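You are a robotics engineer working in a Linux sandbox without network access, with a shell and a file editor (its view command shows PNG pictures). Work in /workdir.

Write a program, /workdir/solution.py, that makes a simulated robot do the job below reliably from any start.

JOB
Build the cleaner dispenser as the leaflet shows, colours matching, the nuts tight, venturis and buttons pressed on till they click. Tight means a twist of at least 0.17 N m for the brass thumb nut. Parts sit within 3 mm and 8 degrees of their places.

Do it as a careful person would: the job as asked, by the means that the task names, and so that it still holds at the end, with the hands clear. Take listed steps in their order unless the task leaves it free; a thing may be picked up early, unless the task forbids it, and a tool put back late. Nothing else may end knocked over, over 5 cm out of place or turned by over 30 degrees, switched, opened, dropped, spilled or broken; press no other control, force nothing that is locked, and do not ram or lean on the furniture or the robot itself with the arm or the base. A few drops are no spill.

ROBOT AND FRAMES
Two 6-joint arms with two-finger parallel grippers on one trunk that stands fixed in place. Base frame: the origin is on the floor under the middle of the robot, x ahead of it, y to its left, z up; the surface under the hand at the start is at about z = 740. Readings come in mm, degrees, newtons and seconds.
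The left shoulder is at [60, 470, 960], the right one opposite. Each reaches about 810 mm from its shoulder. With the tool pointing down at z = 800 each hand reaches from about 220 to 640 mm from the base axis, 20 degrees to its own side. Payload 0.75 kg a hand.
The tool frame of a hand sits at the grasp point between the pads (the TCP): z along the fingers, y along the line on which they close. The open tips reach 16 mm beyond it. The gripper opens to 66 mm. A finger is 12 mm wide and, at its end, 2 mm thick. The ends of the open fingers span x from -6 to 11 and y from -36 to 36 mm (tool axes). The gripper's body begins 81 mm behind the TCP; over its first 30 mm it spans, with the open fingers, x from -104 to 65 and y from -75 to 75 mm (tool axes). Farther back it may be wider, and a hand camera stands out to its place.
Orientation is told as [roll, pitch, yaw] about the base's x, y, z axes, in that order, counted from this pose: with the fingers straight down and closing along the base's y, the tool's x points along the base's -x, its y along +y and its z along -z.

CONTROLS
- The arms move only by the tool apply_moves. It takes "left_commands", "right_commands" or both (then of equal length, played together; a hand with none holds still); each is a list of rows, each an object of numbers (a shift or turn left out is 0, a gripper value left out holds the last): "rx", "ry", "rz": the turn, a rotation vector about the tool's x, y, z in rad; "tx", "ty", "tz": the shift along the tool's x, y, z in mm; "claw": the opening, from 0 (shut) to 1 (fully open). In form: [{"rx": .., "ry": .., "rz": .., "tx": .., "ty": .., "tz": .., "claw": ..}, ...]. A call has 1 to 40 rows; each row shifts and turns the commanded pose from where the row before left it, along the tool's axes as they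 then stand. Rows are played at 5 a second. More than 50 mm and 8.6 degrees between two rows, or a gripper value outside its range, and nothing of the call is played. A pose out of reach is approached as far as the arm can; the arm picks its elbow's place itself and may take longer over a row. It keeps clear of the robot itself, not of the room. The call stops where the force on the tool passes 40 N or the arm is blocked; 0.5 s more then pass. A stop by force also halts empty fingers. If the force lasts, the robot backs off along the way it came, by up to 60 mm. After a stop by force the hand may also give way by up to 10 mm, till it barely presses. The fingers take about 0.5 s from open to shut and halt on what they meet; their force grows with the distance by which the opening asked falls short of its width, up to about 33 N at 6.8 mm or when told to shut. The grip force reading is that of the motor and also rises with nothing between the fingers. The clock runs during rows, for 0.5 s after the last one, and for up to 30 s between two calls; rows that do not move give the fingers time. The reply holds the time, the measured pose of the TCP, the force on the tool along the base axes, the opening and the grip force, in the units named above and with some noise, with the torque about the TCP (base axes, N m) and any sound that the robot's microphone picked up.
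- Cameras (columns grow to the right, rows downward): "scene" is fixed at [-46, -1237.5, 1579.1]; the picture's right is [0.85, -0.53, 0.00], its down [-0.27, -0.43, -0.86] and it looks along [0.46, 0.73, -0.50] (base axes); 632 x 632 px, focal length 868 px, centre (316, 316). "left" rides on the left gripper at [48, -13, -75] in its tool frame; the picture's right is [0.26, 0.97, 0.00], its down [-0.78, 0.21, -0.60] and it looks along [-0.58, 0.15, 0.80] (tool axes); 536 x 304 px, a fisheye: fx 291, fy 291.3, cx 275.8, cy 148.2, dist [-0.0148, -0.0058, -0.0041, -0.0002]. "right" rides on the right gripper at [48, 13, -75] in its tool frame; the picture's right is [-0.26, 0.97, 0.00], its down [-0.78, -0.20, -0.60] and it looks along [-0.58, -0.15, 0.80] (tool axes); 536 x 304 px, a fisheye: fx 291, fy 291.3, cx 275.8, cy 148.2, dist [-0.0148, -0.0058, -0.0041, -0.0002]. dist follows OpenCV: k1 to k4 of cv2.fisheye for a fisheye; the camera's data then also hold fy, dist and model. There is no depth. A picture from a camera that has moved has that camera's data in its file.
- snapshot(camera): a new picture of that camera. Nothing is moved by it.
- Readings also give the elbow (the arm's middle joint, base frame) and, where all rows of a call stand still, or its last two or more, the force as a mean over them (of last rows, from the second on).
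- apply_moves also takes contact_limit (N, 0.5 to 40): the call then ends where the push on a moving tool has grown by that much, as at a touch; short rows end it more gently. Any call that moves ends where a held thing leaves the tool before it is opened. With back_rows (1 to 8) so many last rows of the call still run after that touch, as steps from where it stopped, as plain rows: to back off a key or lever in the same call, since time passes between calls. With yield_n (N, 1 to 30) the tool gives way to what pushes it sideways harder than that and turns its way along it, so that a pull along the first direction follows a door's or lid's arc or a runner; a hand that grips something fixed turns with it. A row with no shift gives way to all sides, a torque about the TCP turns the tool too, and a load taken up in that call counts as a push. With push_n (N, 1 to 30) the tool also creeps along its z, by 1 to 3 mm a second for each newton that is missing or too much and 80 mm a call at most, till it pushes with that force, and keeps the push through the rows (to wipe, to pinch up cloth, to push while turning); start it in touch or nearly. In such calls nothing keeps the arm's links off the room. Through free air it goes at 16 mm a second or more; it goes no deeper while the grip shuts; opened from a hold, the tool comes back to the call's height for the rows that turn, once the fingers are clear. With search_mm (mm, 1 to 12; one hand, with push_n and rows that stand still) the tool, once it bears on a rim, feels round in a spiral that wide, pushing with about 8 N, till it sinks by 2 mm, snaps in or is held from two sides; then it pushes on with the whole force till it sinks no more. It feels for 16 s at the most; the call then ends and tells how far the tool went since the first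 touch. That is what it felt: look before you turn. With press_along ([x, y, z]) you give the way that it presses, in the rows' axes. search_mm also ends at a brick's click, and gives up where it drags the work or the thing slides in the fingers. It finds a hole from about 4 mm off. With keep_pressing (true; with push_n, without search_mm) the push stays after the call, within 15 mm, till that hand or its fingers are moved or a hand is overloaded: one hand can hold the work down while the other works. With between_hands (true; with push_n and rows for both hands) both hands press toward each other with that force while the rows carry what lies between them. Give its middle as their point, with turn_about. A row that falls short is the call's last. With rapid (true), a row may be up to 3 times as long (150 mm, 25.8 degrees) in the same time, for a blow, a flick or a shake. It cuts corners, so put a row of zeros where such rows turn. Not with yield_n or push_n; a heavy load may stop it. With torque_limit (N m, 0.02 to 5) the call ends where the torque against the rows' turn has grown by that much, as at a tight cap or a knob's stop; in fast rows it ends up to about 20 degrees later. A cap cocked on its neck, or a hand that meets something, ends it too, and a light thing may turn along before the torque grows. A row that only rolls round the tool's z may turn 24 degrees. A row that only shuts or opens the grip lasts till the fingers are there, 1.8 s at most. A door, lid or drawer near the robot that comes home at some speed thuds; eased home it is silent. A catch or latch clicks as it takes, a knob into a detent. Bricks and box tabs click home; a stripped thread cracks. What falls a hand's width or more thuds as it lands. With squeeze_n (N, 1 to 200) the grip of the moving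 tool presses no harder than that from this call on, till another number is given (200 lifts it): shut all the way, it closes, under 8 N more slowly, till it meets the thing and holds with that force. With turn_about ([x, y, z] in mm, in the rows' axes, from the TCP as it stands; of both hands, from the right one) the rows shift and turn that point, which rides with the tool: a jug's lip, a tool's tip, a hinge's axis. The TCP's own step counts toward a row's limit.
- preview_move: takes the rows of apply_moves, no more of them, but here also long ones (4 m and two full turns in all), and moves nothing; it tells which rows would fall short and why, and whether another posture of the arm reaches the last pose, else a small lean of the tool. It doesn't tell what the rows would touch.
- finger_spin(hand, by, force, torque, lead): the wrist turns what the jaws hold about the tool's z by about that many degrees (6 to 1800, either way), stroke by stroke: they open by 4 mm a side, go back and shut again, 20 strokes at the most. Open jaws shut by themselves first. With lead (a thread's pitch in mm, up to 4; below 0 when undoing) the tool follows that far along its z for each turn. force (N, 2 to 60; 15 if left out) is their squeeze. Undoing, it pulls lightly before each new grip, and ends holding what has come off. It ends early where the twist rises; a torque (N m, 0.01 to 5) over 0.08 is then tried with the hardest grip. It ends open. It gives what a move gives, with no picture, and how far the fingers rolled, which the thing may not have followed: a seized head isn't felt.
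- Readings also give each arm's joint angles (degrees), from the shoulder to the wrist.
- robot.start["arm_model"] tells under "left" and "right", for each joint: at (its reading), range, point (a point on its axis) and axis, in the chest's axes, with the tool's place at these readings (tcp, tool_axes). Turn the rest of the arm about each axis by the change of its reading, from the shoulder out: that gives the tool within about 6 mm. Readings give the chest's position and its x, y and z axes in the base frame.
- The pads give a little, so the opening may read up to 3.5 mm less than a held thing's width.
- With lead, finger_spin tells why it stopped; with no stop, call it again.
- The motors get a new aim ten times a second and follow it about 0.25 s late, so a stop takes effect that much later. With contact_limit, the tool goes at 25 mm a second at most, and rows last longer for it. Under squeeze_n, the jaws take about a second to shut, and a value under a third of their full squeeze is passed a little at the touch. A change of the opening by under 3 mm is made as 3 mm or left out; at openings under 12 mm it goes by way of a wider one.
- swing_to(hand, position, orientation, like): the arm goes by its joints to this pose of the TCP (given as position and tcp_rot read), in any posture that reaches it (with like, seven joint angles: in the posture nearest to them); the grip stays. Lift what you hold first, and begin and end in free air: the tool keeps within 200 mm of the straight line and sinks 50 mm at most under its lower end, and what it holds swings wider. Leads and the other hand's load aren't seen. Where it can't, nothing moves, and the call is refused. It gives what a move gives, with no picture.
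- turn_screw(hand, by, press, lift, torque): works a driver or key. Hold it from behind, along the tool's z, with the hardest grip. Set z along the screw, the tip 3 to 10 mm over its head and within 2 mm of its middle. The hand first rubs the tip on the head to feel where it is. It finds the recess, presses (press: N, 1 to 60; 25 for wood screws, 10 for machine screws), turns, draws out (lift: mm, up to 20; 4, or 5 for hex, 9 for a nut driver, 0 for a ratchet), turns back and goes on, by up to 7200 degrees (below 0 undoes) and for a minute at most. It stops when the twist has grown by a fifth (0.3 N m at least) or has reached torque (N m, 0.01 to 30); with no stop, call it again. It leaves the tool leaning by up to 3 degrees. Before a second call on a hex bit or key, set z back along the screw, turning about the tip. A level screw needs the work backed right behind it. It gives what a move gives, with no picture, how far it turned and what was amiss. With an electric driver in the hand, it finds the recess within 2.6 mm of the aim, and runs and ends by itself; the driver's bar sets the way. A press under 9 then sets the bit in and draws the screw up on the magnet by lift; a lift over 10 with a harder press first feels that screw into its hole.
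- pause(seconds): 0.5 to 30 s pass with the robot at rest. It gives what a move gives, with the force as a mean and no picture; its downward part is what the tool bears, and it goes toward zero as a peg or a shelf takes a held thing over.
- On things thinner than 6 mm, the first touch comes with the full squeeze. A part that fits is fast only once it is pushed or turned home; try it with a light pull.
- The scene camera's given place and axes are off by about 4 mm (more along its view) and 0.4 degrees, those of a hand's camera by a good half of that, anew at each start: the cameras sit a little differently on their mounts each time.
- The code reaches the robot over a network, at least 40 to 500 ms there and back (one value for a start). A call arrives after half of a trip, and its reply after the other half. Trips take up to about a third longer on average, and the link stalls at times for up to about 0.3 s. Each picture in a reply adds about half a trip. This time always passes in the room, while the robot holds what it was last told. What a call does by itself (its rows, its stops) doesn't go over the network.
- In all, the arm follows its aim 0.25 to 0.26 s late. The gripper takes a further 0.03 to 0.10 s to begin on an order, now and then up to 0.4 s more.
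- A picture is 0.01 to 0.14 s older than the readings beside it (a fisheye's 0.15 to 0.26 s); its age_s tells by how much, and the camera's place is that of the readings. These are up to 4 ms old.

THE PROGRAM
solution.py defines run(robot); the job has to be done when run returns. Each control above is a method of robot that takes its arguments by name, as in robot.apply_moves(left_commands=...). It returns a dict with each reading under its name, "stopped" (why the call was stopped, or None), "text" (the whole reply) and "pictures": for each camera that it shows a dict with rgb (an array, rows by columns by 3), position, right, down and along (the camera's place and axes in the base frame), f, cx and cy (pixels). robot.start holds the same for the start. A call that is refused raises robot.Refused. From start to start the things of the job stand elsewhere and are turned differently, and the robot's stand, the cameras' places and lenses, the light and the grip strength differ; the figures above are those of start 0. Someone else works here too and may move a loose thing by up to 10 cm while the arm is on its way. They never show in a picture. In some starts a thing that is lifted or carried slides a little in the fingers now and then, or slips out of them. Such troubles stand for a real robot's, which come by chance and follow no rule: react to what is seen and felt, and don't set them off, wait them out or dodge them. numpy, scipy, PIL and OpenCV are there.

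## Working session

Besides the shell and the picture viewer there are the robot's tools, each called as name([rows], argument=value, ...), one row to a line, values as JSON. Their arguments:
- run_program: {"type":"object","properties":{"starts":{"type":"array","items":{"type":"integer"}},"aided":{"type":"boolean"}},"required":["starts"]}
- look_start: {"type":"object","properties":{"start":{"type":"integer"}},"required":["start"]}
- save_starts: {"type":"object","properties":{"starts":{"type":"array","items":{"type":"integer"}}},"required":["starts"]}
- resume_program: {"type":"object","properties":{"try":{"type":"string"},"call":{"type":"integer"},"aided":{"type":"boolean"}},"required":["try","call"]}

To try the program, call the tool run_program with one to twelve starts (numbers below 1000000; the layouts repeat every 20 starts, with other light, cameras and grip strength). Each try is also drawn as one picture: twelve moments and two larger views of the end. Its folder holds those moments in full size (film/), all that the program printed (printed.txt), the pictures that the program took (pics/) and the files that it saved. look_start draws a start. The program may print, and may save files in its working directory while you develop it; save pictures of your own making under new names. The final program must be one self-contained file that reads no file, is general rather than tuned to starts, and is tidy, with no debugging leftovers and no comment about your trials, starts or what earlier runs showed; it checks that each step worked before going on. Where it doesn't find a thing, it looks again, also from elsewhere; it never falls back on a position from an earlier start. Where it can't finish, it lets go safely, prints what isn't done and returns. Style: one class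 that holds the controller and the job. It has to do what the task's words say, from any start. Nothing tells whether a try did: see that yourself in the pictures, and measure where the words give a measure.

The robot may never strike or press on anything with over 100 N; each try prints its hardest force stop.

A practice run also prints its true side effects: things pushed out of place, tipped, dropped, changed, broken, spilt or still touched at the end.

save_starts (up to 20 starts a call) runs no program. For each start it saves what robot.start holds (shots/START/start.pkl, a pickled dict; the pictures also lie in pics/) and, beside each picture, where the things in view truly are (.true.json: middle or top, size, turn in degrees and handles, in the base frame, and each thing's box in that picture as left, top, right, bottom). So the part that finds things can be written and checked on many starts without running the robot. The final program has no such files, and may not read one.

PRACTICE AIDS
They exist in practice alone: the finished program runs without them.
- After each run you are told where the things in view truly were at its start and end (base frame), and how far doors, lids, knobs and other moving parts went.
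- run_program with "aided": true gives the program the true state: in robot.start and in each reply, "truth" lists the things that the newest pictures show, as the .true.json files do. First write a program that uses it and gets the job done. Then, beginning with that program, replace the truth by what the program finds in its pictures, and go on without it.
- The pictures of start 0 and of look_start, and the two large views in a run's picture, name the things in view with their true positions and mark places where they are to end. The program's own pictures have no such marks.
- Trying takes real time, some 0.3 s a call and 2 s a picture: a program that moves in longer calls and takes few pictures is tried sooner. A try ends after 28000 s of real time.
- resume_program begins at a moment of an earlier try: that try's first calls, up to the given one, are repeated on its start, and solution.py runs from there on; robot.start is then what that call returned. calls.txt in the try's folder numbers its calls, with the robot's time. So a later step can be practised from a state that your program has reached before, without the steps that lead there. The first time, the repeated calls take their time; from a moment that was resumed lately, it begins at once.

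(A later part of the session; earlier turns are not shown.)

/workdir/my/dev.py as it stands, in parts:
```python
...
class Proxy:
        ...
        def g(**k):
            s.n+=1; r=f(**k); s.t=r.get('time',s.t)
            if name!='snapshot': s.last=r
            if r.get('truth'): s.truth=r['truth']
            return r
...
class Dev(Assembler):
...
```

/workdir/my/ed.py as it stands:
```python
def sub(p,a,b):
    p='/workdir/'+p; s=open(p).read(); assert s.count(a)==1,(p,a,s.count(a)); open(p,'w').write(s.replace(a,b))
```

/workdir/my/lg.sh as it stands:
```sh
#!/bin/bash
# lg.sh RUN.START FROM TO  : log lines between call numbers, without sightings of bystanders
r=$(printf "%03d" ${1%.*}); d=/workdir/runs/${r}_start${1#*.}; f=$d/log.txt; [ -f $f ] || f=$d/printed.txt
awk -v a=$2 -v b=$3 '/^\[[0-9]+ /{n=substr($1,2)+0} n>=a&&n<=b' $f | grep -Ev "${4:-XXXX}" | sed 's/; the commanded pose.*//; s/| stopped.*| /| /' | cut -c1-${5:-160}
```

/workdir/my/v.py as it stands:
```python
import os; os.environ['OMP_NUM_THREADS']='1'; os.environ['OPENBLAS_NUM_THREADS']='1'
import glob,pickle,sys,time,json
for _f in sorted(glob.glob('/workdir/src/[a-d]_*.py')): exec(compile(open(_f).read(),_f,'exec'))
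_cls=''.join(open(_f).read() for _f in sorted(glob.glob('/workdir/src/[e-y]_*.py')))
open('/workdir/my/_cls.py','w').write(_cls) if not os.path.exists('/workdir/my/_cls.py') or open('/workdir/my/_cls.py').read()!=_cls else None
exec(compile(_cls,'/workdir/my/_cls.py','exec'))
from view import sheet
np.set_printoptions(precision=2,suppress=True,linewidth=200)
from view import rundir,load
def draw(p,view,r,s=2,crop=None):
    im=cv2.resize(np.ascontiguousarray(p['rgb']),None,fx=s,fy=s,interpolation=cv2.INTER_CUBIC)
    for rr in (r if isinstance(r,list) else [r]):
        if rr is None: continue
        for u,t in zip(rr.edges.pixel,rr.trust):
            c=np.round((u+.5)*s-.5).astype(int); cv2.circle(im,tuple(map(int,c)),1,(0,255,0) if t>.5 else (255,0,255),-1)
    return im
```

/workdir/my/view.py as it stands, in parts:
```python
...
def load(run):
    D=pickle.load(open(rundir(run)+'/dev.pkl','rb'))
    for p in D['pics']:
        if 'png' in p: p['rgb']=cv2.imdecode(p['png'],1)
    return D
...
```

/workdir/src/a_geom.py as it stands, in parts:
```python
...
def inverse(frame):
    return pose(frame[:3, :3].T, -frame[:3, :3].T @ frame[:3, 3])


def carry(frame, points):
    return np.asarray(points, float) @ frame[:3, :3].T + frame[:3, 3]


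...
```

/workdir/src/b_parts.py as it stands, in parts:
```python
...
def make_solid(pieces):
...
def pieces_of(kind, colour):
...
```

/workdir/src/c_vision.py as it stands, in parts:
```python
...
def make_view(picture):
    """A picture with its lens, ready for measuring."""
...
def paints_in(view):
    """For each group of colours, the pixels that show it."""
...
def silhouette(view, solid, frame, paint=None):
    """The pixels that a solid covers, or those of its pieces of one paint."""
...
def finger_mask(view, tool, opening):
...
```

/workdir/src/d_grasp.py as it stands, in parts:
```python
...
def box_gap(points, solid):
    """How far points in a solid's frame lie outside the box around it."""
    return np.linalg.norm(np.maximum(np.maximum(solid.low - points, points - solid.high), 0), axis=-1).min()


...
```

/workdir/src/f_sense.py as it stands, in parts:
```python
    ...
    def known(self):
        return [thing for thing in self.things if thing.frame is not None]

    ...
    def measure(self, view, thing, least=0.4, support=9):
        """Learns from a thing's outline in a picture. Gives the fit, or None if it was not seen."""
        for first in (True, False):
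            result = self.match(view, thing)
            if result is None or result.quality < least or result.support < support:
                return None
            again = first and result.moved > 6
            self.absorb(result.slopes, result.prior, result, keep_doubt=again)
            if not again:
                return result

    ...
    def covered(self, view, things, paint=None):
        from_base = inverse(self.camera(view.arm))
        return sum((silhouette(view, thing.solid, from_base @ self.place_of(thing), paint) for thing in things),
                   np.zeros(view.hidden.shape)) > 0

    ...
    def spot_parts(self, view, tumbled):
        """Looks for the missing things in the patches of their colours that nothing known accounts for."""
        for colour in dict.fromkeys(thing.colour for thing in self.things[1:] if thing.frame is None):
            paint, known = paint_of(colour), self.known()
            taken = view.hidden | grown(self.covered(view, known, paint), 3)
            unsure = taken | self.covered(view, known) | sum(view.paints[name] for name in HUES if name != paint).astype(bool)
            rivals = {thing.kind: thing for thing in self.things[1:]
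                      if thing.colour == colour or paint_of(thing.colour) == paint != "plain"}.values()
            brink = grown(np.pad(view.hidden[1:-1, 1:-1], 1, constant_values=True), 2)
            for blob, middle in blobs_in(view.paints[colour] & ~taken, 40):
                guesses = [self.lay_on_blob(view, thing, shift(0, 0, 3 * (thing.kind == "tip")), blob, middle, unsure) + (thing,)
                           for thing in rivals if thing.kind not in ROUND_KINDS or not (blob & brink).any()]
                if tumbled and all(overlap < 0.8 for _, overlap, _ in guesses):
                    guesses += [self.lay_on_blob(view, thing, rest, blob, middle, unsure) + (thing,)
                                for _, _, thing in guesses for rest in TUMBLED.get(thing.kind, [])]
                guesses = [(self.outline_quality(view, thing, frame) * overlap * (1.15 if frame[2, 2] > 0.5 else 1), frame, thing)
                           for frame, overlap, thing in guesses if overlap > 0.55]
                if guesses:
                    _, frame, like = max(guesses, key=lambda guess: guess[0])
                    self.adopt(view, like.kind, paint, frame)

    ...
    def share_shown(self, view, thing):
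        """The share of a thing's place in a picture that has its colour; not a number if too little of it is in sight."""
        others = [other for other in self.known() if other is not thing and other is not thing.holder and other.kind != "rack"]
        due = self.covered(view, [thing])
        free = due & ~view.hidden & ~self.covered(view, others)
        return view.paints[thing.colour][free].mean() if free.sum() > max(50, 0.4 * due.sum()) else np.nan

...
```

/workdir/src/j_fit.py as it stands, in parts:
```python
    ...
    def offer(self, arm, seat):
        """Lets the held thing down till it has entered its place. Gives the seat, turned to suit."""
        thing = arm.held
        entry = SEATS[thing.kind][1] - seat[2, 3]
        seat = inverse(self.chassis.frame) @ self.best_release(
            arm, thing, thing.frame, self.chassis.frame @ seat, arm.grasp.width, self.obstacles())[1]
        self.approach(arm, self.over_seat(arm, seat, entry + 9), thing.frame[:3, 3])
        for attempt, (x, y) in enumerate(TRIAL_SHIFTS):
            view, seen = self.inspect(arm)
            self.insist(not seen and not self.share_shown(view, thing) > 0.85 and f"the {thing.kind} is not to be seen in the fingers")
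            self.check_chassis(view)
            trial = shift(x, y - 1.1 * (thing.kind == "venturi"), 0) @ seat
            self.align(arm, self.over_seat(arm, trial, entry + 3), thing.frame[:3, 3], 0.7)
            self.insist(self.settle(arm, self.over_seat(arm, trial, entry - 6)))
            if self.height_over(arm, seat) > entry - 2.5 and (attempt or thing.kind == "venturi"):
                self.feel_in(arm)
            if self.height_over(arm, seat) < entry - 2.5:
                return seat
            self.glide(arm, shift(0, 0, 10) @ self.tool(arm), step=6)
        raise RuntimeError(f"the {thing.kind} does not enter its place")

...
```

View /workdir/my/a.png

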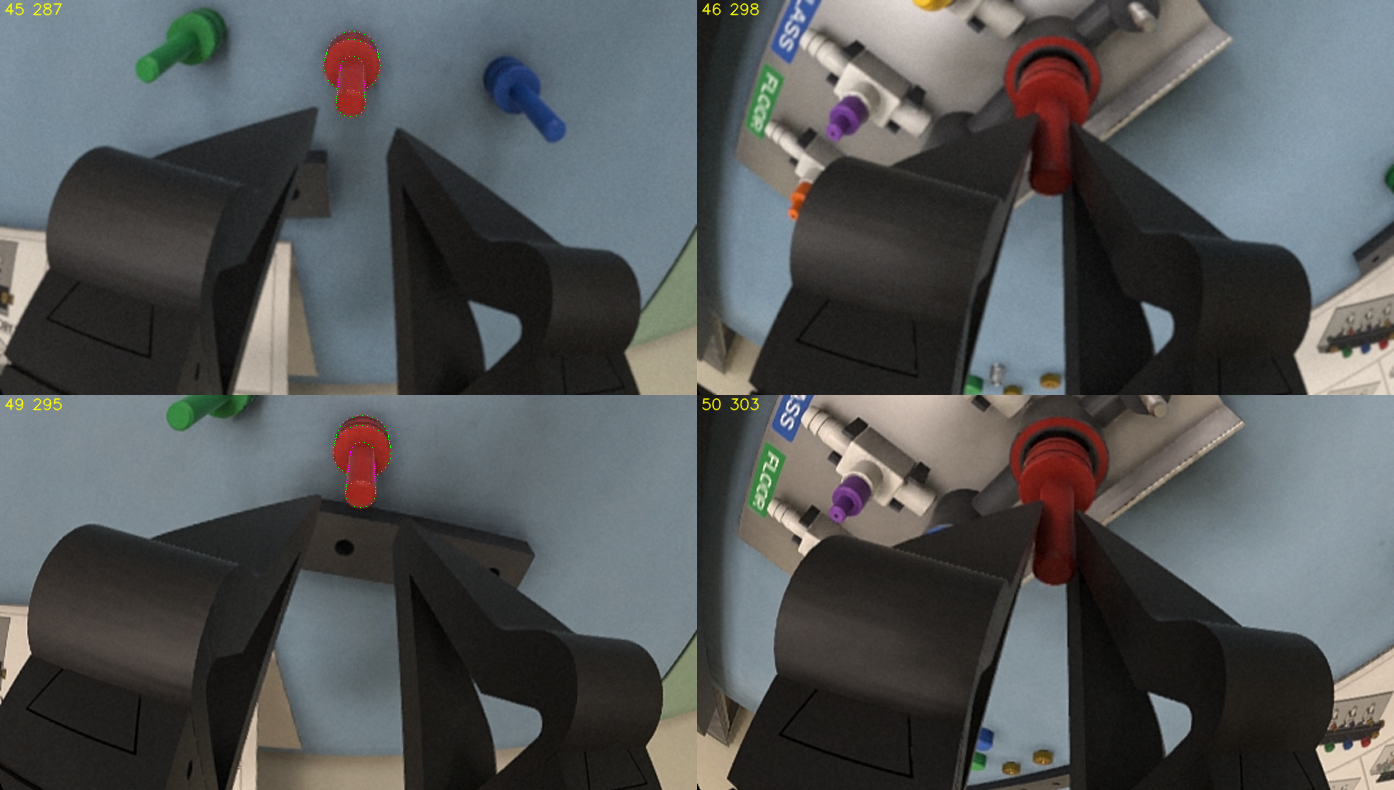

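```bash
cd /workdir && python3 - <<'E'
import sys,re; sys.path.insert(0,'my')
from ed import sub
sub('src/f_sense.py','''        others = [other for other in self.known() if other is not thing and other is not thing.holder and other.kind != "rack"]
        due = self.covered(view, [thing])
        free = due & ~view.hidden & ~self.covered(view, others)
''','''        others = [other for other in self.known() if other is not thing and other is not thing.holder and other.kind != "rack"]
        due = self.covered(view, [thing])
        free = due & ~view.hidden & ~self.covered(view, [] if thing.holder is view.arm else others)
''')
E
cd my && cat > t59.py <<'E'
# all in-hand looks: quality of the 'stayed' fit and the colour share
from dev import *
import re,glob,collections
res=collections.defaultdict(list)
for d in sorted(glob.glob('/workdir/runs/048_start*')):
    run='48.'+d.split('start')[1]; D=load(run); J=Dev(SimpleNamespace(start=D['start'],n=0,t=0)); J.pics=[]
    for k,p in enumerate(D['pics']):
        if p['opening']>53: continue
        T=p['C']@inverse(p['mount']); arm=J.left if p['cam']=='left' else J.right
        for kind,col,F in p['things']:
            if kind in('chassis','rack'): continue
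            w=[g[2] for g in GRIPS[kind]]
            so=make_solid(pieces_of(kind,col)) if np.linalg.norm(F[:3,3]-T[:3,3])<70 else None
            if so is None or min(abs(p['opening']-x) for x in w)>3 or box_gap(carry(inverse(F)@T,PAD)[None],so)>0: continue
            v=make_view(p); v.hidden=finger_mask(v,inverse(p['mount']),p['opening']); v.balance=p['balance']; v.paints=paints_in(v)
            due=silhouette(v,so,inverse(p['C'])@F)>0; free=due&~v.hidden
            q=[round(float(f[1].mean()),2) for f in p['fits']][:1]
            res[kind,col].append((round(v.paints[col][free].mean(),2),round(free.sum()/due.sum(),2),q[0] if q else 0))
for k,r in res.items():
    r=np.array(r); print(k,len(r),'share',np.sort(r[:,0])[:5],np.median(r[:,0]),'vis',r[:,1].min(),'q',np.sort(r[:,2])[:5])
E
timeout 570 python3 t59.py
```

```text
('venturi', 'white') 45 share [0.77 0.77 0.77 0.77 0.79] 0.85 vis 0.89 q [0.65 0.65 0.66 0.66 0.66]
('tip', 'yellow') 12 share [0.92 0.94 0.94 0.95 0.95] 0.96 vis 0.83 q [0.45 0.45 0.47 0.48 0.53]
('tip', 'purple') 12 share [0.8  0.83 0.85 0.85 0.86] 0.865 vis 0.85 q [0.44 0.46 0.46 0.48 0.53]
('tip', 'orange') 19 share [0.89 0.9  0.91 0.91 0.91] 0.94 vis 0.84 q [0. 0. 0. 0. 0.]
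('piston', 'red') 17 share [0.95 0.96 0.97 0.98 0.98] 0.99 vis 0.69 q [0.   0.   0.41 0.42 0.43]
('piston', 'blue') 12 share [0.94 0.95 0.95 0.95 0.95] 0.955 vis 0.73 q [0.47 0.48 0.49 0.49 0.5 ]
('piston', 'green') 12 share [0.92 0.94 0.94 0.95 0.95] 0.96 vis 0.77 q [0.43 0.46 0.47 0.48 0.48]
('nut', 'brass') 50 share [0.56 0.77 0.84 0.85 0.85] 0.9 vis 0.91 q [0.   0.6  0.6  0.6  0.61]
('button', 'blue') 15 share [0.92 0.92 0.93 0.93 0.93] 0.94 vis 0.92 q [0.62 0.63 0.65 0.67 0.68]
('cover', 'black') 18 share [0.89 0.9  0.91 0.91 0.91] 0.96 vis 0.97 q [0.42 0.43 0.43 0.43 0.44]
('spring', 'wire') 36 share [0.89 0.92 0.93 0.93 0.93] 0.97 vis 0.83 q [0.6  0.65 0.66 0.67 0.69]
('button', 'red') 14 share [0.96 0.96 0.97 0.97 0.98] 0.98 vis 0.93 q [0.65 0.66 0.66 0.67 0.67]
('button', 'green') 12 share [0.92 0.93 0.93 0.94 0.94] 0.95 vis 0.92 q [0.65 0.66 0.67 0.67 0.67]
```

```bash
cd /workdir && sed -i 's/self.share_shown(view, thing) > 0.85/self.share_shown(view, thing) > 0.75/' src/j_fit.py && my/lg.sh 48.107 85 125 'settle|see' 150; echo ...; my/lg.sh 48.107 515 690 'XXX' 150 | cut -c1-130 | head -90
```

```text
[87 165s] drag [28] [577.5, -84.7, 740.0, -96.7, 0.0] -> [519.8, -69.7, 740.0, -95.4, 0.0]
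[88 169s]     pulled [([314.8, 431.5, 937.0], 65.8, [3.9, -1.2, -0.6]), ([582.1, -92.5, 774.4], 36.5, [14.2, 0.1, -0.3])]
[89 172s]     pulled [([314.7, 431.5, 937.0], 65.8, [3.3, -0.4, -0.8]), ([562.2, -67.0, 771.6], 37.0, [-0.3, -11.6, 0.9])]
[90 175s]     pulled [([314.5, 431.6, 937.0], 65.8, [2.2, -0.4, -0.3]), ([593.5, -106.5, 773.2], 37.1, [-12.4, 2.4, 0.2])]
[90 175s]   dragged [545.9, -104.5, 740.0, -96.8, 0.0]
[96 185s]   found [546.0, -97.1, 740.0, -95.8, 0.0]
[96 185s] pick right nut brass [540.2, -257.9, 740.0, -0.0, 0.0] tilt 0 w 24.0 cost 2.3
[100 192s]   lose nut brass [540.2, -257.9, 740.0, -0.0, 0.0] pic 27
setback: the nut is not where it was
[100 192s] RECOVER [('left', 65.8, None), ('right', 37.0, None)] pic 28
[102 195s] pick right button blue [594.9, -255.7, 740.0, -0.0, 0.0] tilt 0 w 30.7 cost 1.2
[106 201s]   lose button blue [594.9, -255.7, 740.0, -0.0, 0.0] pic 28
setback: the button is not where it was
[106 201s] RECOVER [('left', 65.8, None), ('right', 44.0, None)] pic 29
[110 209s] pick right button blue [582.1, -264.0, 740.0, -0.0, 0.0] tilt 0 w 30.7 cost 0.3
[118 221s]   held 29.7 pt [4.0, 0.0, 11.4]
[118 221s] set_down [530.0, -345.0, 739.5, -90.0, 0.0]
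...
[515 833s]   see 80 spring wire (0.76, 39, 5.6) d(tool) [2.9, -2.1, 0.5]
[518 837s]     settle miss [-0.1, 0.0, -0.2]
[519 839s]   held 15.8 pt [3.5, 0.0, 11.8]
[519 839s] set_down [560.0, -480.0, 740.0, -90.0, 0.0]
[521 842s]   see 81 spring wire (0.88, 27, 0.0) d(tool) [-0.1, 0.0, 1.1]
[524 845s]     settle miss [-0.4, 1.7, -0.3]
[527 849s]   see 82 spring wire (0.68, 36, 0.8) d(tool) [0.6, 0.2, 0.5]
[527 849s]   lies [558.9, -478.0, 740.0, 0.3, 0.0]
[530 856s]     settle miss [1.9, 0.8, 0.2]
[531 856s]   see 83 cover black (0.83, 131, 1.4) d(tool) [-0.8, -1.2, -0.1]
[534 860s]     settle miss [-0.1, -1.8, 1.3]
[536 865s]   lose cover black [639.4, -443.8, 740.0, 94.4, 0.0] pic 83
[536 865s] seek cover black [639.4, -443.8, 740.0]
[538 869s]   see 84 cover black (0.58, 136, 4.1) d(tool) [5.5, 0.1, -0.5]
[538 869s] pick right cover black [643.2, -485.2, 740.0, 94.4, 0.0] tilt 0 w 52 cost 6.4
[541 877s]     settle miss [-2.1, -0.8, -0.1]
[542 877s]   see 85 cover black None d(tool) [0.0, 0.0, 0.0]
[542 877s]   lose cover black [643.2, -485.2, 740.0, 94.4, 0.0] pic 85
[542 877s]   see 85 cover black (0.69, 122, 0.9) d(tool) [8.4, -0.1, -0.6]
setback: the cover is not where it was
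[542 877s] RECOVER [('left', 65.5, None), ('right', 65.8, None)] pic 86
[544 881s]   lose cover black [637.6, -441.5, 740.0, 94.3, 0.1] pic 85
[544 881s] seek cover black [637.6, -441.5, 740.0]
[546 886s]   see 86 cover black (0.59, 139, 4.0) d(tool) [5.4, 1.1, -0.4]
[546 886s] pick right cover black [643.5, -480.1, 740.0, 94.4, 0.0] tilt 0 w 52 cost 6.5
[549 894s]     settle miss [0.0, -0.6, -0.3]
[550 894s]   see 87 cover black None d(tool) [0.0, 0.0, 0.0]
[550 894s]   lose cover black [643.5, -480.1, 740.0, 94.4, 0.0] pic 87
[550 894s]   see 87 cover black (0.72, 133, 1.6) d(tool) [8.6, 0.5, -1.0]
setback: the cover is not where it was
[550 894s] RECOVER [('left', 65.5, None), ('right', 65.8, None)] pic 88
[552 898s]   lose cover black [638.1, -441.6, 740.1, 94.2, 0.1] pic 87
[552 898s] seek cover black [638.1, -441.6, 740.1]
[554 902s]   see 88 cover black (0.6, 132, 3.1) d(tool) [4.8, 0.3, -0.3]
[554 902s] pick right cover black [643.2, -478.4, 740.0, 94.4, 0.0] tilt 0 w 52 cost 6.4
[557 911s]     settle miss [0.1, -0.6, 0.3]
[558 911s]   see 89 cover black (0.4, 93, 5.1) d(tool) [-1.5, -2.0, -1.0]
[561 915s]     settle miss [-0.1, 0.4, -0.0]
[562 916s]   held 51.5 pt [3.2, 0.0, 12.0]
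[565 927s]     settle miss [-3.5, 0.9, -2.4] rel [-0.8, -3.6, 45.2, 0.2, 1.4, -0.2]
[566 927s]   see 90 cover black (0.46, 129, 6.4) d(tool) [-0.2, 0.1, 1.6]
[566 927s]   see 90 chassis steel (0.58, 128, 17.6) d(tool) [-2.4, 0.5, 1.1]
[569 931s]     settle miss [0.8, -0.2, -0.3] rel [0.3, 0.8, 41.4, 0.4, 0.6, 0.1]
[572 934s]     settle miss [0.4, -0.2, -0.1] rel [0.2, 0.4, 41.6, 0.3, 1.0, 0.1]
[574 936s]     settle miss [2.1, 1.9, 6.8] rel [-2.0, 2.1, 39.5, 0.2, 0.5, -0.0]
[576 938s]   see 91 cover black (0.46, 129, 3.6) d(tool) [-0.3, -0.0, 0.1]
[576 938s]   see 91 chassis steel (0.63, 122, 2.7) d(tool) [-0.1, 0.4, 0.5]
[579 942s]     settle miss [-0.1, 0.2, 0.2] rel [-0.2, -0.1, 41.9, 0.4, 0.8, 0.1]
[581 944s]     settle miss [0.9, 2.3, 7.1] rel [-2.4, 0.9, 39.9, 0.3, 0.7, 0.1]
[584 963s]     feel_in [-2.4, 0.9, 39.9, 0.3, 0.7, 0.1] -> [-2.2, 2.7, 39.6, 0.5, 1.6, -0.5]
[586 965s]   see 92 cover black (0.44, 125, 10.3) d(tool) [-0.1, -0.0, -0.1]
[586 965s]   see 92 chassis steel (0.62, 117, 2.9) d(tool) [-0.4, 0.3, 0.3]
[589 969s]     settle miss [-0.6, 0.0, 0.3] rel [-0.0, -1.8, 42.0, 0.6, 0.9, -0.3]
[591 971s]     settle miss [1.5, 2.6, 6.9] rel [-2.8, 0.2, 39.6, 0.3, 0.8, 0.3]
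[594 990s]     feel_in [-2.8, 0.2, 39.6, 0.3, 0.8, 0.3] -> [-3.2, 1.0, 39.4, 0.3, 1.5, 2.0]
[596 992s]   see 93 cover black (0.43, 123, 8.7) d(tool) [-0.2, -0.0, -0.1]
[596 992s]   see 93 chassis steel (0.63, 119, 2.4) d(tool) [-0.3, 0.1, 0.5]
[599 996s]     settle miss [-0.5, 0.4, -0.0] rel [-0.5, 0.7, 41.7, 0.5, 0.9, 0.0]
[601 998s]     settle miss [0.8, 2.6, 6.8] rel [-2.7, 1.9, 39.5, 0.2, 0.9, -0.1]
[604 1017s]     feel_in [-2.7, 1.9, 39.5, 0.2, 0.9, -0.1] -> [-4.8, 2.1, 39.9, 0.3, 1.4, -1.9]
[606 1019s]   see 94 cover black (0.43, 125, 7.0) d(tool) [-0.1, -0.0, -0.1]
[606 1019s]   see 94 chassis steel (0.6, 99, 1.3) d(tool) [-0.2, 0.0, 0.3]
[609 1023s]     settle miss [0.6, -0.2, -0.7] rel [1.5, 0.6, 41.1, 0.4, 0.8, 0.1]
[611 1025s]     settle miss [2.0, 2.6, 6.8] rel [-1.5, 2.0, 39.5, 0.3, 0.7, 0.1]
[614 1044s]     feel_in [-1.5, 2.0, 39.5, 0.3, 0.7, 0.1] -> [-1.8, 3.8, 39.4, 0.6, 1.2, -0.0]
[616 1046s]   see 95 cover black (0.43, 123, 7.9) d(tool) [-0.0, -0.0, -0.1]
[616 1046s]   see 95 chassis steel (0.63, 130, 2.9) d(tool) [-0.5, 0.1, 0.3]
[619 1050s]     settle miss [-0.3, 0.5, 0.6] rel [-1.8, -0.3, 42.3, 0.4, 0.9, -0.2]
[621 1052s]     settle miss [1.5, 2.8, 6.5] rel [-4.2, 1.5, 39.2, 0.4, 0.6, -0.1]
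[624 1071s]     feel_in [-4.2, 1.5, 39.2, 0.4, 0.6, -0.1] -> [-5.2, 2.2, 39.7, 0.5, 1.4, -0.4]
setback: the cover does not enter its place
[625 1073s] RECOVER [('left', 65.5, None), ('right', 51.5, 'cover')] pic 96
[627 1076s] set_down [455.0, -60.0, 740.0, -90.0, 0.0]
[629 1080s]   see 96 cover black (0.42, 120, 8.3) d(tool) [-0.0, 0.0, -0.1]
[632 1084s]     settle miss [0.3, 0.2, 1.1] rel [40.9, 124.5, -30.7, 0.1, 0.1, 1.4]
[635 1088s]   see 97 cover black (0.49, 110, 0.2) d(tool) [0.0, 0.2, -0.2]
[635 1088s]   lies [455.1, -59.8, 740.0, -90.3, 0.0]
[635 1088s]   lose cover black [455.1, -59.8, 740.0, -90.3, 0.0] pic 97
[635 1088s] seek cover black [455.1, -59.8, 740.0]
[637 1092s]   see 98 cover black (0.78, 207, 1.2) d(tool) [-0.0, 0.5, -0.5]
[637 1092s] pick right cover black [455.6, -97.1, 740.0, 89.6, 0.0] tilt 0 w 52 cost 4.4
[640 1099s]     settle miss [0.3, -0.1, 1.2]
[641 1099s]   see 99 cover black (0.84, 191, 1.2) d(tool) [1.3, -0.1, 0.1]
[644 1103s]     settle miss [0.4, 0.3, 1.0]
[645 1104s]   held 51.7 pt [3.9, 0.0, 13.0]
[648 1111s]     settle miss [-0.3, -0.3, -1.7] rel [0.3, -0.2, 46.0, 1.1, 1.4, 0.2]
[649 1111s]   see 100 cover black (0.82, 232, 0.6) d(tool) [-0.3, 0.0, 0.5]
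[649 1111s]   see 100 chassis steel (0.62, 137, 4.9) d(tool) [-0.9, 0.2, 0.7]
[652 1115s]     settle miss [-0.0, -0.4, -0.7] rel [0.4, -0.0, 41.0, 0.3, 0.5, -0.0]
[654 1117s]     settle miss [0.3, 0.2, 0.0] rel [-0.2, 0.3, 32.7, -0.0, 0.1, -0.2]
```

```bash
cd /workdir/my; python3 view.py 48.107 "[27,28,83,84,85,89]" 2 1.2
```

```text
(no output)
```

View /workdir/my/a.png

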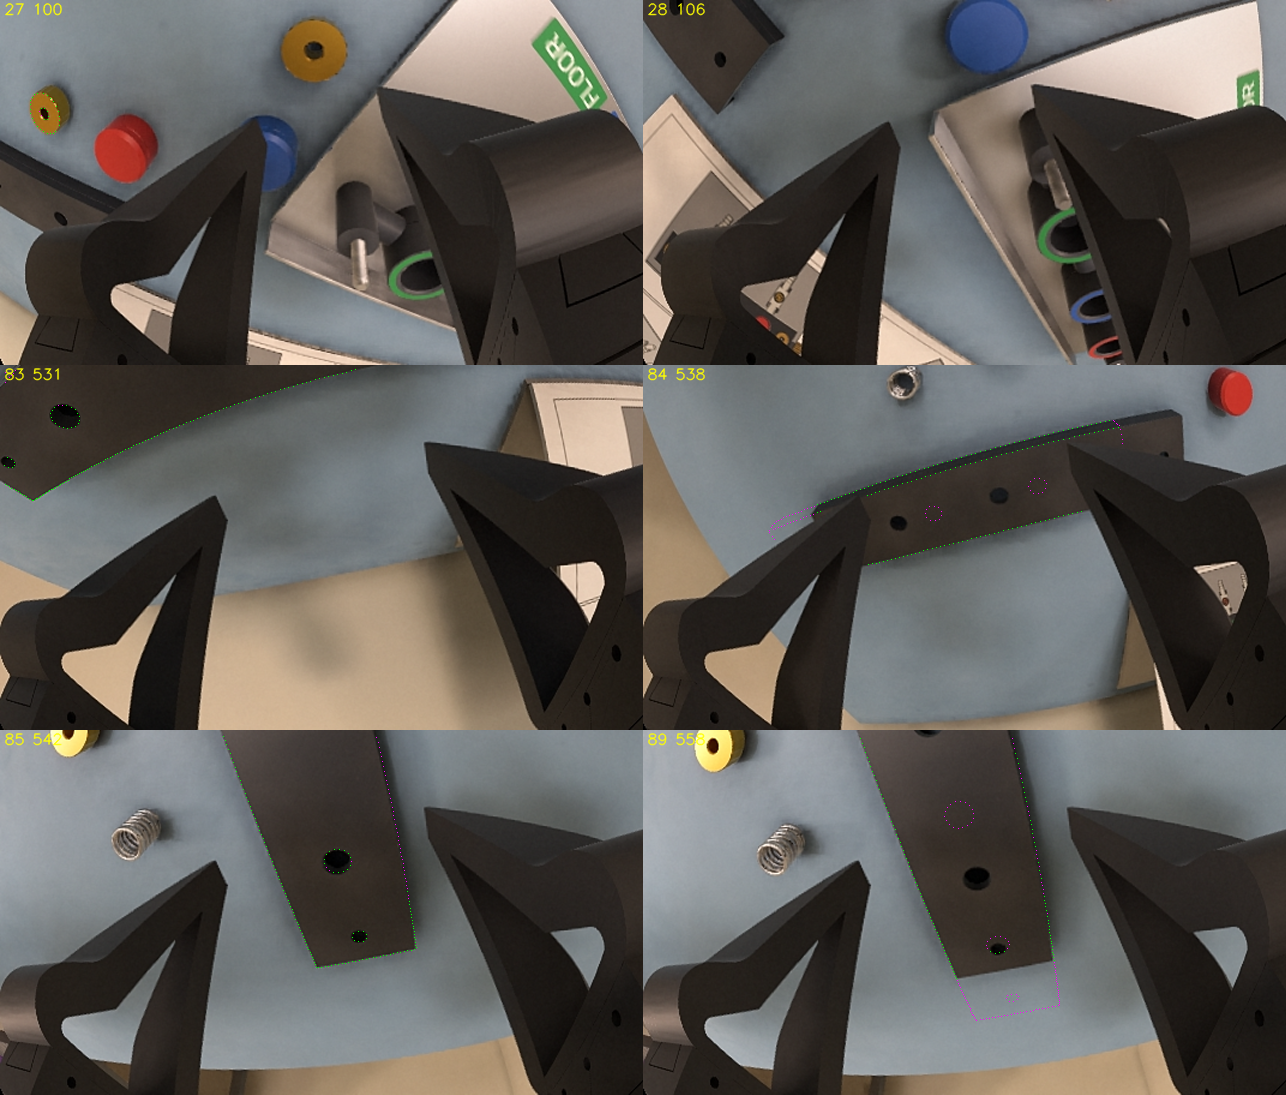

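```bash
cd /workdir && cat > my/qual.py <<'E'
import re,glob,sys,collections,numpy as np
res=collections.defaultdict(list)
for pat in sys.argv[1:]:
  for d in sorted(glob.glob(f'/workdir/runs/{int(pat):03d}_start*')):
    ctx='free'
    for l in open(d+'/log.txt'):
        if '] pick ' in l: ctx='hover'
        elif '  held ' in l: ctx='held'
        elif 'leaving' in l: ctx='seat'
        elif re.search(r'STEP|  lies|  left |seek|RECOVER',l): ctx='free'
        m=re.search(r'see (\d+) (\w+) (\w+) \(([\d.]+), (\d+), ([\d.]+)\)',l)
        if m: res[m[2],ctx].append((float(m[4]),d[-3:]+'/'+m[1]))
for k in sorted(res):
    r=sorted(res[k]); print(k,len(r),'med',r[len(r)//2][0],'p10',r[len(r)//10][0],' '.join(f'{a}@{b}' for a,b in r[:(12 if k[0]=="cover" else 3)]))
E
python3 my/qual.py 44 48
```

```text
('button', 'free') 69 med 0.87 p10 0.82 0.78@103/17 0.78@110/16 0.78@123/17
('button', 'held') 81 med 0.7 p10 0.66 0.62@118/103 0.63@105/115 0.65@102/108
('button', 'hover') 67 med 0.82 p10 0.77 0.76@105/111 0.76@118/99 0.77@104/106
('button', 'seat') 54 med 0.82 p10 0.76 0.74@113/164 0.75@108/150 0.75@114/109
('chassis', 'free') 704 med 0.78 p10 0.72 0.55@104/88 0.55@107/106 0.56@106/97
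('chassis', 'held') 368 med 0.69 p10 0.56 0.41@107/141 0.44@118/100 0.46@109/115
('chassis', 'seat') 352 med 0.71 p10 0.6 0.45@110/107 0.46@101/107 0.46@118/92
('cover', 'free') 102 med 0.8 p10 0.75 0.42@107/96 0.49@107/97 0.58@107/84 0.59@107/86 0.6@107/88 0.69@109/18 0.72@100/18 0.73@115/72 0.74@102/58 0.74@112/56 0.75@104/68 0.75@108/110
('cover', 'held') 27 med 0.8 p10 0.43 0.43@107/93 0.43@107/94 0.43@107/95 0.44@107/92 0.46@107/90 0.46@107/91 0.77@117/65 0.79@114/72 0.79@115/85 0.79@131/72 0.8@100/77 0.8@102/71
('cover', 'hover') 22 med 0.82 p10 0.69 0.4@107/89 0.66@123/80 0.69@100/76 0.69@107/85 0.72@107/87 0.79@101/78 0.8@108/112 0.81@110/76 0.81@113/122 0.81@115/84 0.82@102/70 0.82@105/73
('cover', 'seat') 21 med 0.8 p10 0.76 0.6@112/69 0.76@107/101 0.76@110/79 0.77@112/67 0.77@113/124 0.78@114/73 0.78@118/62 0.79@105/75 0.79@117/66 0.8@100/78 0.8@112/68 0.81@102/72
('nut', 'free') 356 med 0.76 p10 0.67 0.51@100/101 0.51@105/17 0.52@100/102
('nut', 'held') 114 med 0.66 p10 0.61 0.58@113/112 0.59@108/116 0.59@109/74
('nut', 'hover') 74 med 0.8 p10 0.74 0.7@108/115 0.71@112/75 0.72@105/68
('nut', 'seat') 37 med 0.76 p10 0.7 0.66@108/117 0.7@112/78 0.7@113/128
('piston', 'free') 72 med 0.84 p10 0.62 0.51@106/53 0.56@116/48 0.59@100/7
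('piston', 'held') 62 med 0.49 p10 0.43 0.41@108/101 0.41@109/58 0.41@116/50
('piston', 'hover') 64 med 0.6 p10 0.54 0.51@106/50 0.53@119/53 0.54@106/54
('rack', 'free') 22 med 0.72 p10 0.68 0.61@119/7 0.66@100/8 0.68@108/7
('spring', 'free') 74 med 0.87 p10 0.84 0.79@113/15 0.8@114/15 0.81@100/16
('spring', 'held') 76 med 0.75 p10 0.68 0.6@123/111 0.62@108/143 0.65@101/109
('spring', 'hover') 65 med 0.77 p10 0.69 0.68@102/98 0.68@112/106 0.68@123/21
('spring', 'seat') 58 med 0.77 p10 0.69 0.66@104/105 0.66@123/115 0.67@104/102
('tip', 'free') 67 med 0.7 p10 0.64 0.42@114/51 0.5@109/6 0.59@119/7
('tip', 'held') 60 med 0.54 p10 0.45 0.41@108/86 0.42@110/46 0.43@110/53
('tip', 'hover') 60 med 0.68 p10 0.65 0.62@116/39 0.63@109/51 0.64@117/37
('tip', 'seat') 60 med 0.69 p10 0.61 0.54@123/58 0.57@131/45 0.58@114/42
('venturi', 'free') 75 med 0.78 p10 0.68 0.54@104/41 0.59@100/10 0.6@109/47
('venturi', 'held') 94 med 0.7 p10 0.66 0.61@103/46 0.63@108/77 0.64@113/84
('venturi', 'hover') 86 med 0.75 p10 0.7 0.66@103/49 0.68@103/48 0.68@103/53
('venturi', 'seat') 62 med 0.73 p10 0.71 0.68@109/46 0.68@117/33 0.69@123/42
```

```bash
cd /workdir && python3 - <<'E'
import sys,re; sys.path.insert(0,'my')
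from ed import sub
sub('src/f_sense.py','''            unsure = taken | self.covered(view, known) | sum(view.paints[name] for name in HUES if name != paint).astype(bool)
''','''            unsure = taken | self.covered(view, known) | sum(view.paints[name] for name in [*HUES, colour]).astype(bool)
''')
sub('src/f_sense.py','''        """Learns from a thing's outline in a picture. Gives the fit, or None if it was not seen."""
        for first''','''        """Learns from a thing's outline in a picture. Gives the fit, or None if it was not seen."""
        if thing is self.cover:
            least += 0.13  # its long edges fit anywhere along it
        for first''')
E
for a in "104 185 215" "105 400 425" "115 105 125" "115 160 190" "115 960 980" "116 405 470" "112 490 560"; do set -- $a; echo == $1; my/lg.sh 48.$1 $2 $3 'settle miss [^r]*$' 130 | head -28; done
```

```text
== 104
[185 319s]     press [-0.1, 0.4, -0.2] [-0.1, 2.7, 21.2]
[186 320s] swing_to | None | heard: snap
[187 321s]     press [0.1, 0.5, -1.3] [-1.6, 1.8, 27.2]
[187 321s]   leaving [0.1, 0.0, 0.2, -0.3, -0.4, 0.3]
[192 327s]   see 35 chassis steel (0.7, 349, 0.4) d(tool) [0.1, -0.1, 0.0]
[192 327s]   see 35 venturi white (0.71, 85, 0.1) d(tool) [-0.1, 0.0, 0.1]
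[192 327s]   left venturi white [-0.0, 0.1, -0.1, 0.1, -0.1, -0.0]
[192 327s] CK install_venturi_white_0.0 pic 36
[192 327s] STEP install_venturi_white_68.0
[192 327s] pick left venturi white [369.1, 193.5, 740.0, -90.0, 0.0] tilt 4 w 20 cost 3.2
[196 334s]   lose venturi white [369.1, 193.5, 740.0, -90.0, 0.0] pic 36
setback: the venturi is not where it was
[196 334s] RECOVER [('left', 32.8, None), ('right', 65.5, None)] pic 37
[198 337s] seek venturi white [369.1, 193.5, 740.0]
[200 340s]   see 37 venturi white (0.7, 65, 0.3) d(tool) [1.1, -0.9, 0.2]
[200 340s] pick left venturi white [315.4, 160.0, 740.0, -91.4, 0.0] tilt 12 w 20 cost 9.1
[204 346s]   see 38 venturi white (0.69, 113, 0.1) d(tool) [-0.0, 0.3, 0.0]
[208 352s]   held 18.7 pt [3.4, 0.0, 12.2]
[211 359s]     settle miss [2.5, -1.6, 5.8] rel [1.7, 2.6, 30.3, 1.7, -3.6, -0.2]
[212 359s]   see 39 venturi white (0.67, 84, 1.6) d(tool) [0.2, 0.0, -0.9]
[212 359s]   see 39 chassis steel (0.7, 356, 2.7) d(tool) [-0.1, -0.1, -0.7]
[215 362s]     settle miss [0.9, 0.3, 0.5] rel [-0.3, -0.1, 19.0, 1.1, -2.2, 0.2]
== 105
[404 599s]   see 64 chassis steel (0.82, 104, 0.4) d(tool) [-0.2, 0.1, 0.1]
[404 599s]   left piston green [0.0, 0.0, 0.0, 0.0, 0.0, 0.0]
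[404 599s] CK install_piston_green_68.0 pic 65
[404 599s] STEP install_cover_black_0.0
[404 599s]   lose cover black [696.3, -381.3, 740.1, 76.0, 0.0] pic 64
[404 599s] seek cover black [696.3, -381.3, 740.1]
[407 608s]   see 65 cover black (0.78, 173, 0.5) d(tool) [2.3, 0.2, -1.2]
[407 608s] pick right nut brass [602.2, -345.2, 740.0, 0.0, 0.0] tilt 0 w 24.0 cost 1.6
[411 614s]   lose nut brass [602.2, -345.2, 740.0, 0.0, 0.0] pic 66
setback: the nut is not where it was
[411 614s] RECOVER [('left', 65.9, None), ('right', 36.5, None)] pic 67
[413 617s]   lose cover black [694.7, -381.4, 740.0, 76.1, 0.1] pic 66
[413 617s] seek cover black [694.7, -381.4, 740.0]
[415 619s]   see 67 cover black (0.79, 174, 0.1) d(tool) [1.9, -0.2, -0.4]
[415 619s]   see 67 nut brass (0.72, 21, 0.4) d(tool) [1.5, -1.2, 0.1]
[415 619s] pick right nut brass [658.9, -267.6, 740.0, -0.0, 0.0] tilt 12 w 24.0 cost 3.8
[419 626s]   see 68 nut brass (0.72, 37, 0.1) d(tool) [-0.5, -0.1, 0.1]
[423 631s]   held 23.7 pt [3.9, 0.0, 12.5]
[423 631s] set_down [545.0, -180.0, 740.0, -90.0, 0.0]
[425 634s]   see 69 nut brass (0.71, 38, 0.3) d(tool) [-0.2, 0.0, -0.2]
== 115
[110 189s]   see 29 chassis steel (0.82, 389, 0.7) d(tool) [0.5, -1.7, -0.5]
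[110 189s]   found [427.1, -16.8, 740.0, -93.6, 0.0]
[111 194s] pick right spring wire [440.3, -176.6, 740.0, -0.0, 0.0] tilt 0 w 16.4 cost 0.0
[115 200s]   lose spring wire [440.3, -176.6, 740.0, -0.0, 0.0] pic 30
setback: the spring is not where it was
[115 200s] RECOVER [('left', 65.6, None), ('right', 29.6, None)] pic 31
[117 203s] seek spring wire [440.3, -176.6, 740.0]
[121 208s]   see 32 spring wire (0.89, 26, 0.4) d(tool) [1.7, -0.8, -0.3]
== 115
[160 286s] pick left venturi white [435.9, 269.1, 740.0, -111.5, 0.0] tilt 0 w 20 cost 1.6
[164 292s]   see 40 venturi white (0.73, 119, 0.1) d(tool) [-0.3, -0.4, 0.0]
[171 299s]   held 18.8 pt [3.1, 0.0, 11.4]
[174 306s]     settle miss [-0.1, 0.3, -0.1] rel [-0.3, -0.1, 24.4, 1.6, -2.9, -0.2]
[175 306s]   see 41 venturi white (0.65, 89, 0.3) d(tool) [0.3, -0.0, -0.2]
[175 306s]   see 41 chassis steel None d(tool) [0.0, 0.0, 0.0]
[177 311s]   see 42 chassis steel (0.79, 186, 0.1) d(tool) [-3.0, -3.0, -0.1]
[177 311s]   found [285.2, -17.0, 740.0, -90.2, 0.0]
setback: the chassis has moved
[177 311s] RECOVER [('left', 18.8, 'venturi'), ('right', 65.6, None)] pic 43
[178 312s] set_down [296.8, 165.0, 739.3, -90.0, 0.0]
[180 316s]   see 43 venturi white (0.71, 130, 0.2) d(tool) [-0.1, 0.0, 0.1]
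[183 319s]     settle miss [-0.6, -1.6, 1.5] rel [-112.5, 19.3, -7.7, -0.0, -0.2, 0.3]
[186 323s]   see 44 venturi white (0.77, 114, 0.1) d(tool) [-0.1, 0.3, 0.2]
[186 323s]   lies [296.2, 163.8, 740.0, -89.9, 0.0]
[186 323s] pick left venturi white [550.3, 377.0, 740.0, -69.5, 0.0] tilt 0 w 20 cost 2.0
[190 331s]   see 45 venturi white (0.78, 118, 0.3) d(tool) [0.5, -0.6, 0.2]
== 115
[960 1493s]     press [-2.0, -1.5, -1.4] [1.1, 2.0, 21.3]
[962 1494s] pause | None | heard: snap
[962 1494s]     press [-2.3, -1.9, -2.7] [3.5, 7.9, 27.0]
[962 1494s]   leaving [2.1, -1.9, -0.9, -0.6, -0.4, -0.2]
[967 1500s]   see 123 chassis steel (0.64, 64, 1.4) d(tool) [0.3, -0.2, 0.2]
[967 1500s]   see 123 button red (0.81, 64, 2.6) d(tool) [0.7, 0.3, -0.8]
[967 1500s]   left button red [0.3, -0.6, 0.4, -0.3, -0.1, -0.0]
[967 1500s] CK install_button_red_-68.0 pic 124
[967 1500s] STEP install_button_blue_0.0
[967 1500s] pick right button blue [551.9, -222.3, 740.0, 0.0, 0.0] tilt 0 w 30.7 cost 0.0
[971 1507s]   see 124 button blue None d(tool) [0.0, 0.0, 0.0]
[971 1507s]   lose button blue [551.9, -222.3, 740.0, 0.0, 0.0] pic 124
setback: the button is not where it was
[971 1507s] RECOVER [('left', 66.0, None), ('right', 43.6, None)] pic 125
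[973 1510s] seek button blue [551.9, -222.3, 740.0]
[975 1513s]   see 125 button blue (0.88, 45, 0.2) d(tool) [0.9, -0.8, -0.1]
[975 1513s] pick right button blue [542.6, -230.4, 740.0, -0.0, 0.0] tilt 0 w 30.7 cost 0.0
[979 1518s]   see 126 button blue (0.87, 68, 2.9) d(tool) [2.5, -0.8, 0.2]
== 116
[406 700s]   see 60 nut brass (0.6, 32, 0.1) d(tool) [0.0, 0.1, -0.6]
[412 709s]   see 61 nut brass (0.78, 38, 0.0) d(tool) [0.3, -0.0, -0.0]
[412 709s]   lies [468.3, -268.5, 740.0, 15.0, 0.0]
[416 718s]   see 62 cover black None d(tool) [0.0, 0.0, 0.0]
[416 718s]   lose cover black [703.0, -361.3, 740.0, 81.0, 0.0] pic 62
setback: the cover is not where it was
[416 718s] RECOVER [('left', 66.0, None), ('right', 65.7, None)] pic 63
[418 722s] seek cover black [703.0, -361.3, 740.0]
[422 729s]   see 64 cover black (0.83, 186, 0.0) d(tool) [5.4, 3.6, -0.8]
[426 736s]   see 65 cover black (0.82, 180, 0.7) d(tool) [0.8, 0.3, -0.6]
[446 763s]   lose cover black [643.8, -405.9, 740.0, 81.5, 0.0] pic 65
[446 763s] seek cover black [643.8, -405.9, 740.0]
[448 766s]   see 66 cover black (0.83, 173, 0.9) d(tool) [2.6, 1.0, 0.1]
[452 773s]   see 67 cover black (0.83, 183, 0.6) d(tool) [-0.1, 0.1, -0.4]
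[455 777s] apply_moves | None | right hand out of reach, approached as far as the arm can: row 1 (row 1: joint 2 at its end (1 is 
setback: out of reach
[455 777s] RECOVER [('left', 66.0, None), ('right', 65.7, None)] pic 68
[457 780s]   lose cover black [763.4, -423.7, 740.0, 81.5, 0.0] pic 67
[457 780s] seek cover black [763.4, -423.7, 740.0]
[459 784s]   see 68 cover black (0.81, 213, 0.1) d(tool) [8.1, 1.8, -2.4]
[463 790s]   see 69 cover black (0.83, 184, 0.1) d(tool) [0.4, 0.0, -0.2]
[466 794s] apply_moves | None | right hand out of reach, approached as far as the arm can: row 1 (row 1: joint 2 at its end (1 is 
setback: out of reach
[466 794s] RECOVER [('left', 66.0, None), ('right', 65.7, None)] pic 70
[468 797s]   lose cover black [763.7, -423.6, 740.0, 81.5, 0.0] pic 69
[468 797s] seek cover black [763.7, -423.6, 740.0]
[470 801s]   see 70 cover black (0.81, 220, 0.1) d(tool) [9.2, 0.9, -2.7]
== 112
[490 774s]     settle miss [0.1, 0.8, 6.4] rel [-0.9, 0.2, 10.0, 0.3, 0.8, 0.1]
[492 776s]   see 72 nut brass (0.62, 35, 0.1) d(tool) [-0.0, -0.0, 0.0]
[492 776s]   see 72 chassis steel (0.48, 57, 4.6) d(tool) [-0.2, 0.1, 0.4]
[495 780s]     settle miss [0.0, -0.1, 0.1] rel [0.1, 0.0, 12.7, 0.7, 1.6, 0.1]
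[497 782s]     settle miss [0.7, 0.6, 6.4] rel [-0.6, 0.7, 10.0, 0.3, 0.5, 0.1]
[498 793s] apply_moves | stopped in row 3 (right hand): it sank and bears again, or is held from two sides
[500 795s]     feel_in [-0.6, 0.7, 10.0, 0.3, 0.5, 0.1] -> [-3.1, 1.7, 5.6, 0.6, 0.7, -0.4]
[502 797s]     settle miss [1.7, 2.9, 7.0] rel [-3.0, 1.7, 5.5, 0.6, 0.7, 0.1]
[505 816s]     feel_in [-3.0, 1.7, 5.5, 0.6, 0.7, 0.1] -> [-1.7, -0.1, 7.5, 1.6, 2.4, 0.4]
[507 818s]     settle miss [0.0, 1.2, 6.7] rel [-1.3, 0.0, 5.2, 0.0, 0.4, -0.1]
[510 837s]     feel_in [-1.3, 0.0, 5.2, 0.0, 0.4, -0.1] -> [-1.1, -0.7, 4.9, 1.3, 3.3, -0.1]
[512 839s]     settle miss [0.5, 2.2, 9.0] rel [-2.3, 0.6, 7.5, 0.5, 0.6, -0.0]
[513 847s] apply_moves | stopped in row 3 (right hand): it sank and bears again, or is held from two sides
[515 849s]     feel_in [-2.3, 0.6, 7.5, 0.5, 0.6, -0.0] -> [-2.3, 0.7, 5.0, -0.0, -1.0, -0.1]
[517 851s]     settle miss [0.8, 2.5, 6.3] rel [-2.6, 0.8, 4.8, 0.2, 0.8, -0.1]
[520 871s]     feel_in [-2.6, 0.8, 4.8, 0.2, 0.8, -0.1] -> [-2.3, -0.3, 4.9, 2.0, 4.5, 0.7]
setback: the nut does not go down
[520 871s] RECOVER [('left', 66.0, None), ('right', 23.2, 'nut')] pic 73
[522 874s] set_down [440.0, -45.0, 740.0, -90.0, 0.0]
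[524 878s]   see 73 nut brass None d(tool) [0.0, 0.0, 0.0]
[524 878s]   see 73 nut brass None d(tool) [0.0, 0.0, 0.0]
[527 882s]     settle miss [-1.4, 3.0, 2.0] rel [137.7, 103.0, -51.9, 0.0, 0.4, -13.5]
[530 886s]   see 74 nut brass (0.72, 38, 0.0) d(tool) [9.1, -5.2, -2.3]
[530 886s]   lies [436.0, -51.6, 740.0, 30.3, 0.0]
[530 886s] pick right nut brass [544.7, -252.6, 740.0, 14.9, 0.0] tilt 16 w 24.0 cost 3.1
[534 894s]   see 75 nut brass (0.71, 37, 0.1) d(tool) [-0.3, 0.3, 0.1]
[538 900s]   held 23.5 pt [3.2, 0.0, 12.2]
[541 908s]     settle miss [1.3, -0.1, 1.8] rel [0.0, 1.4, 20.4, 1.3, 2.3, -0.2]
```

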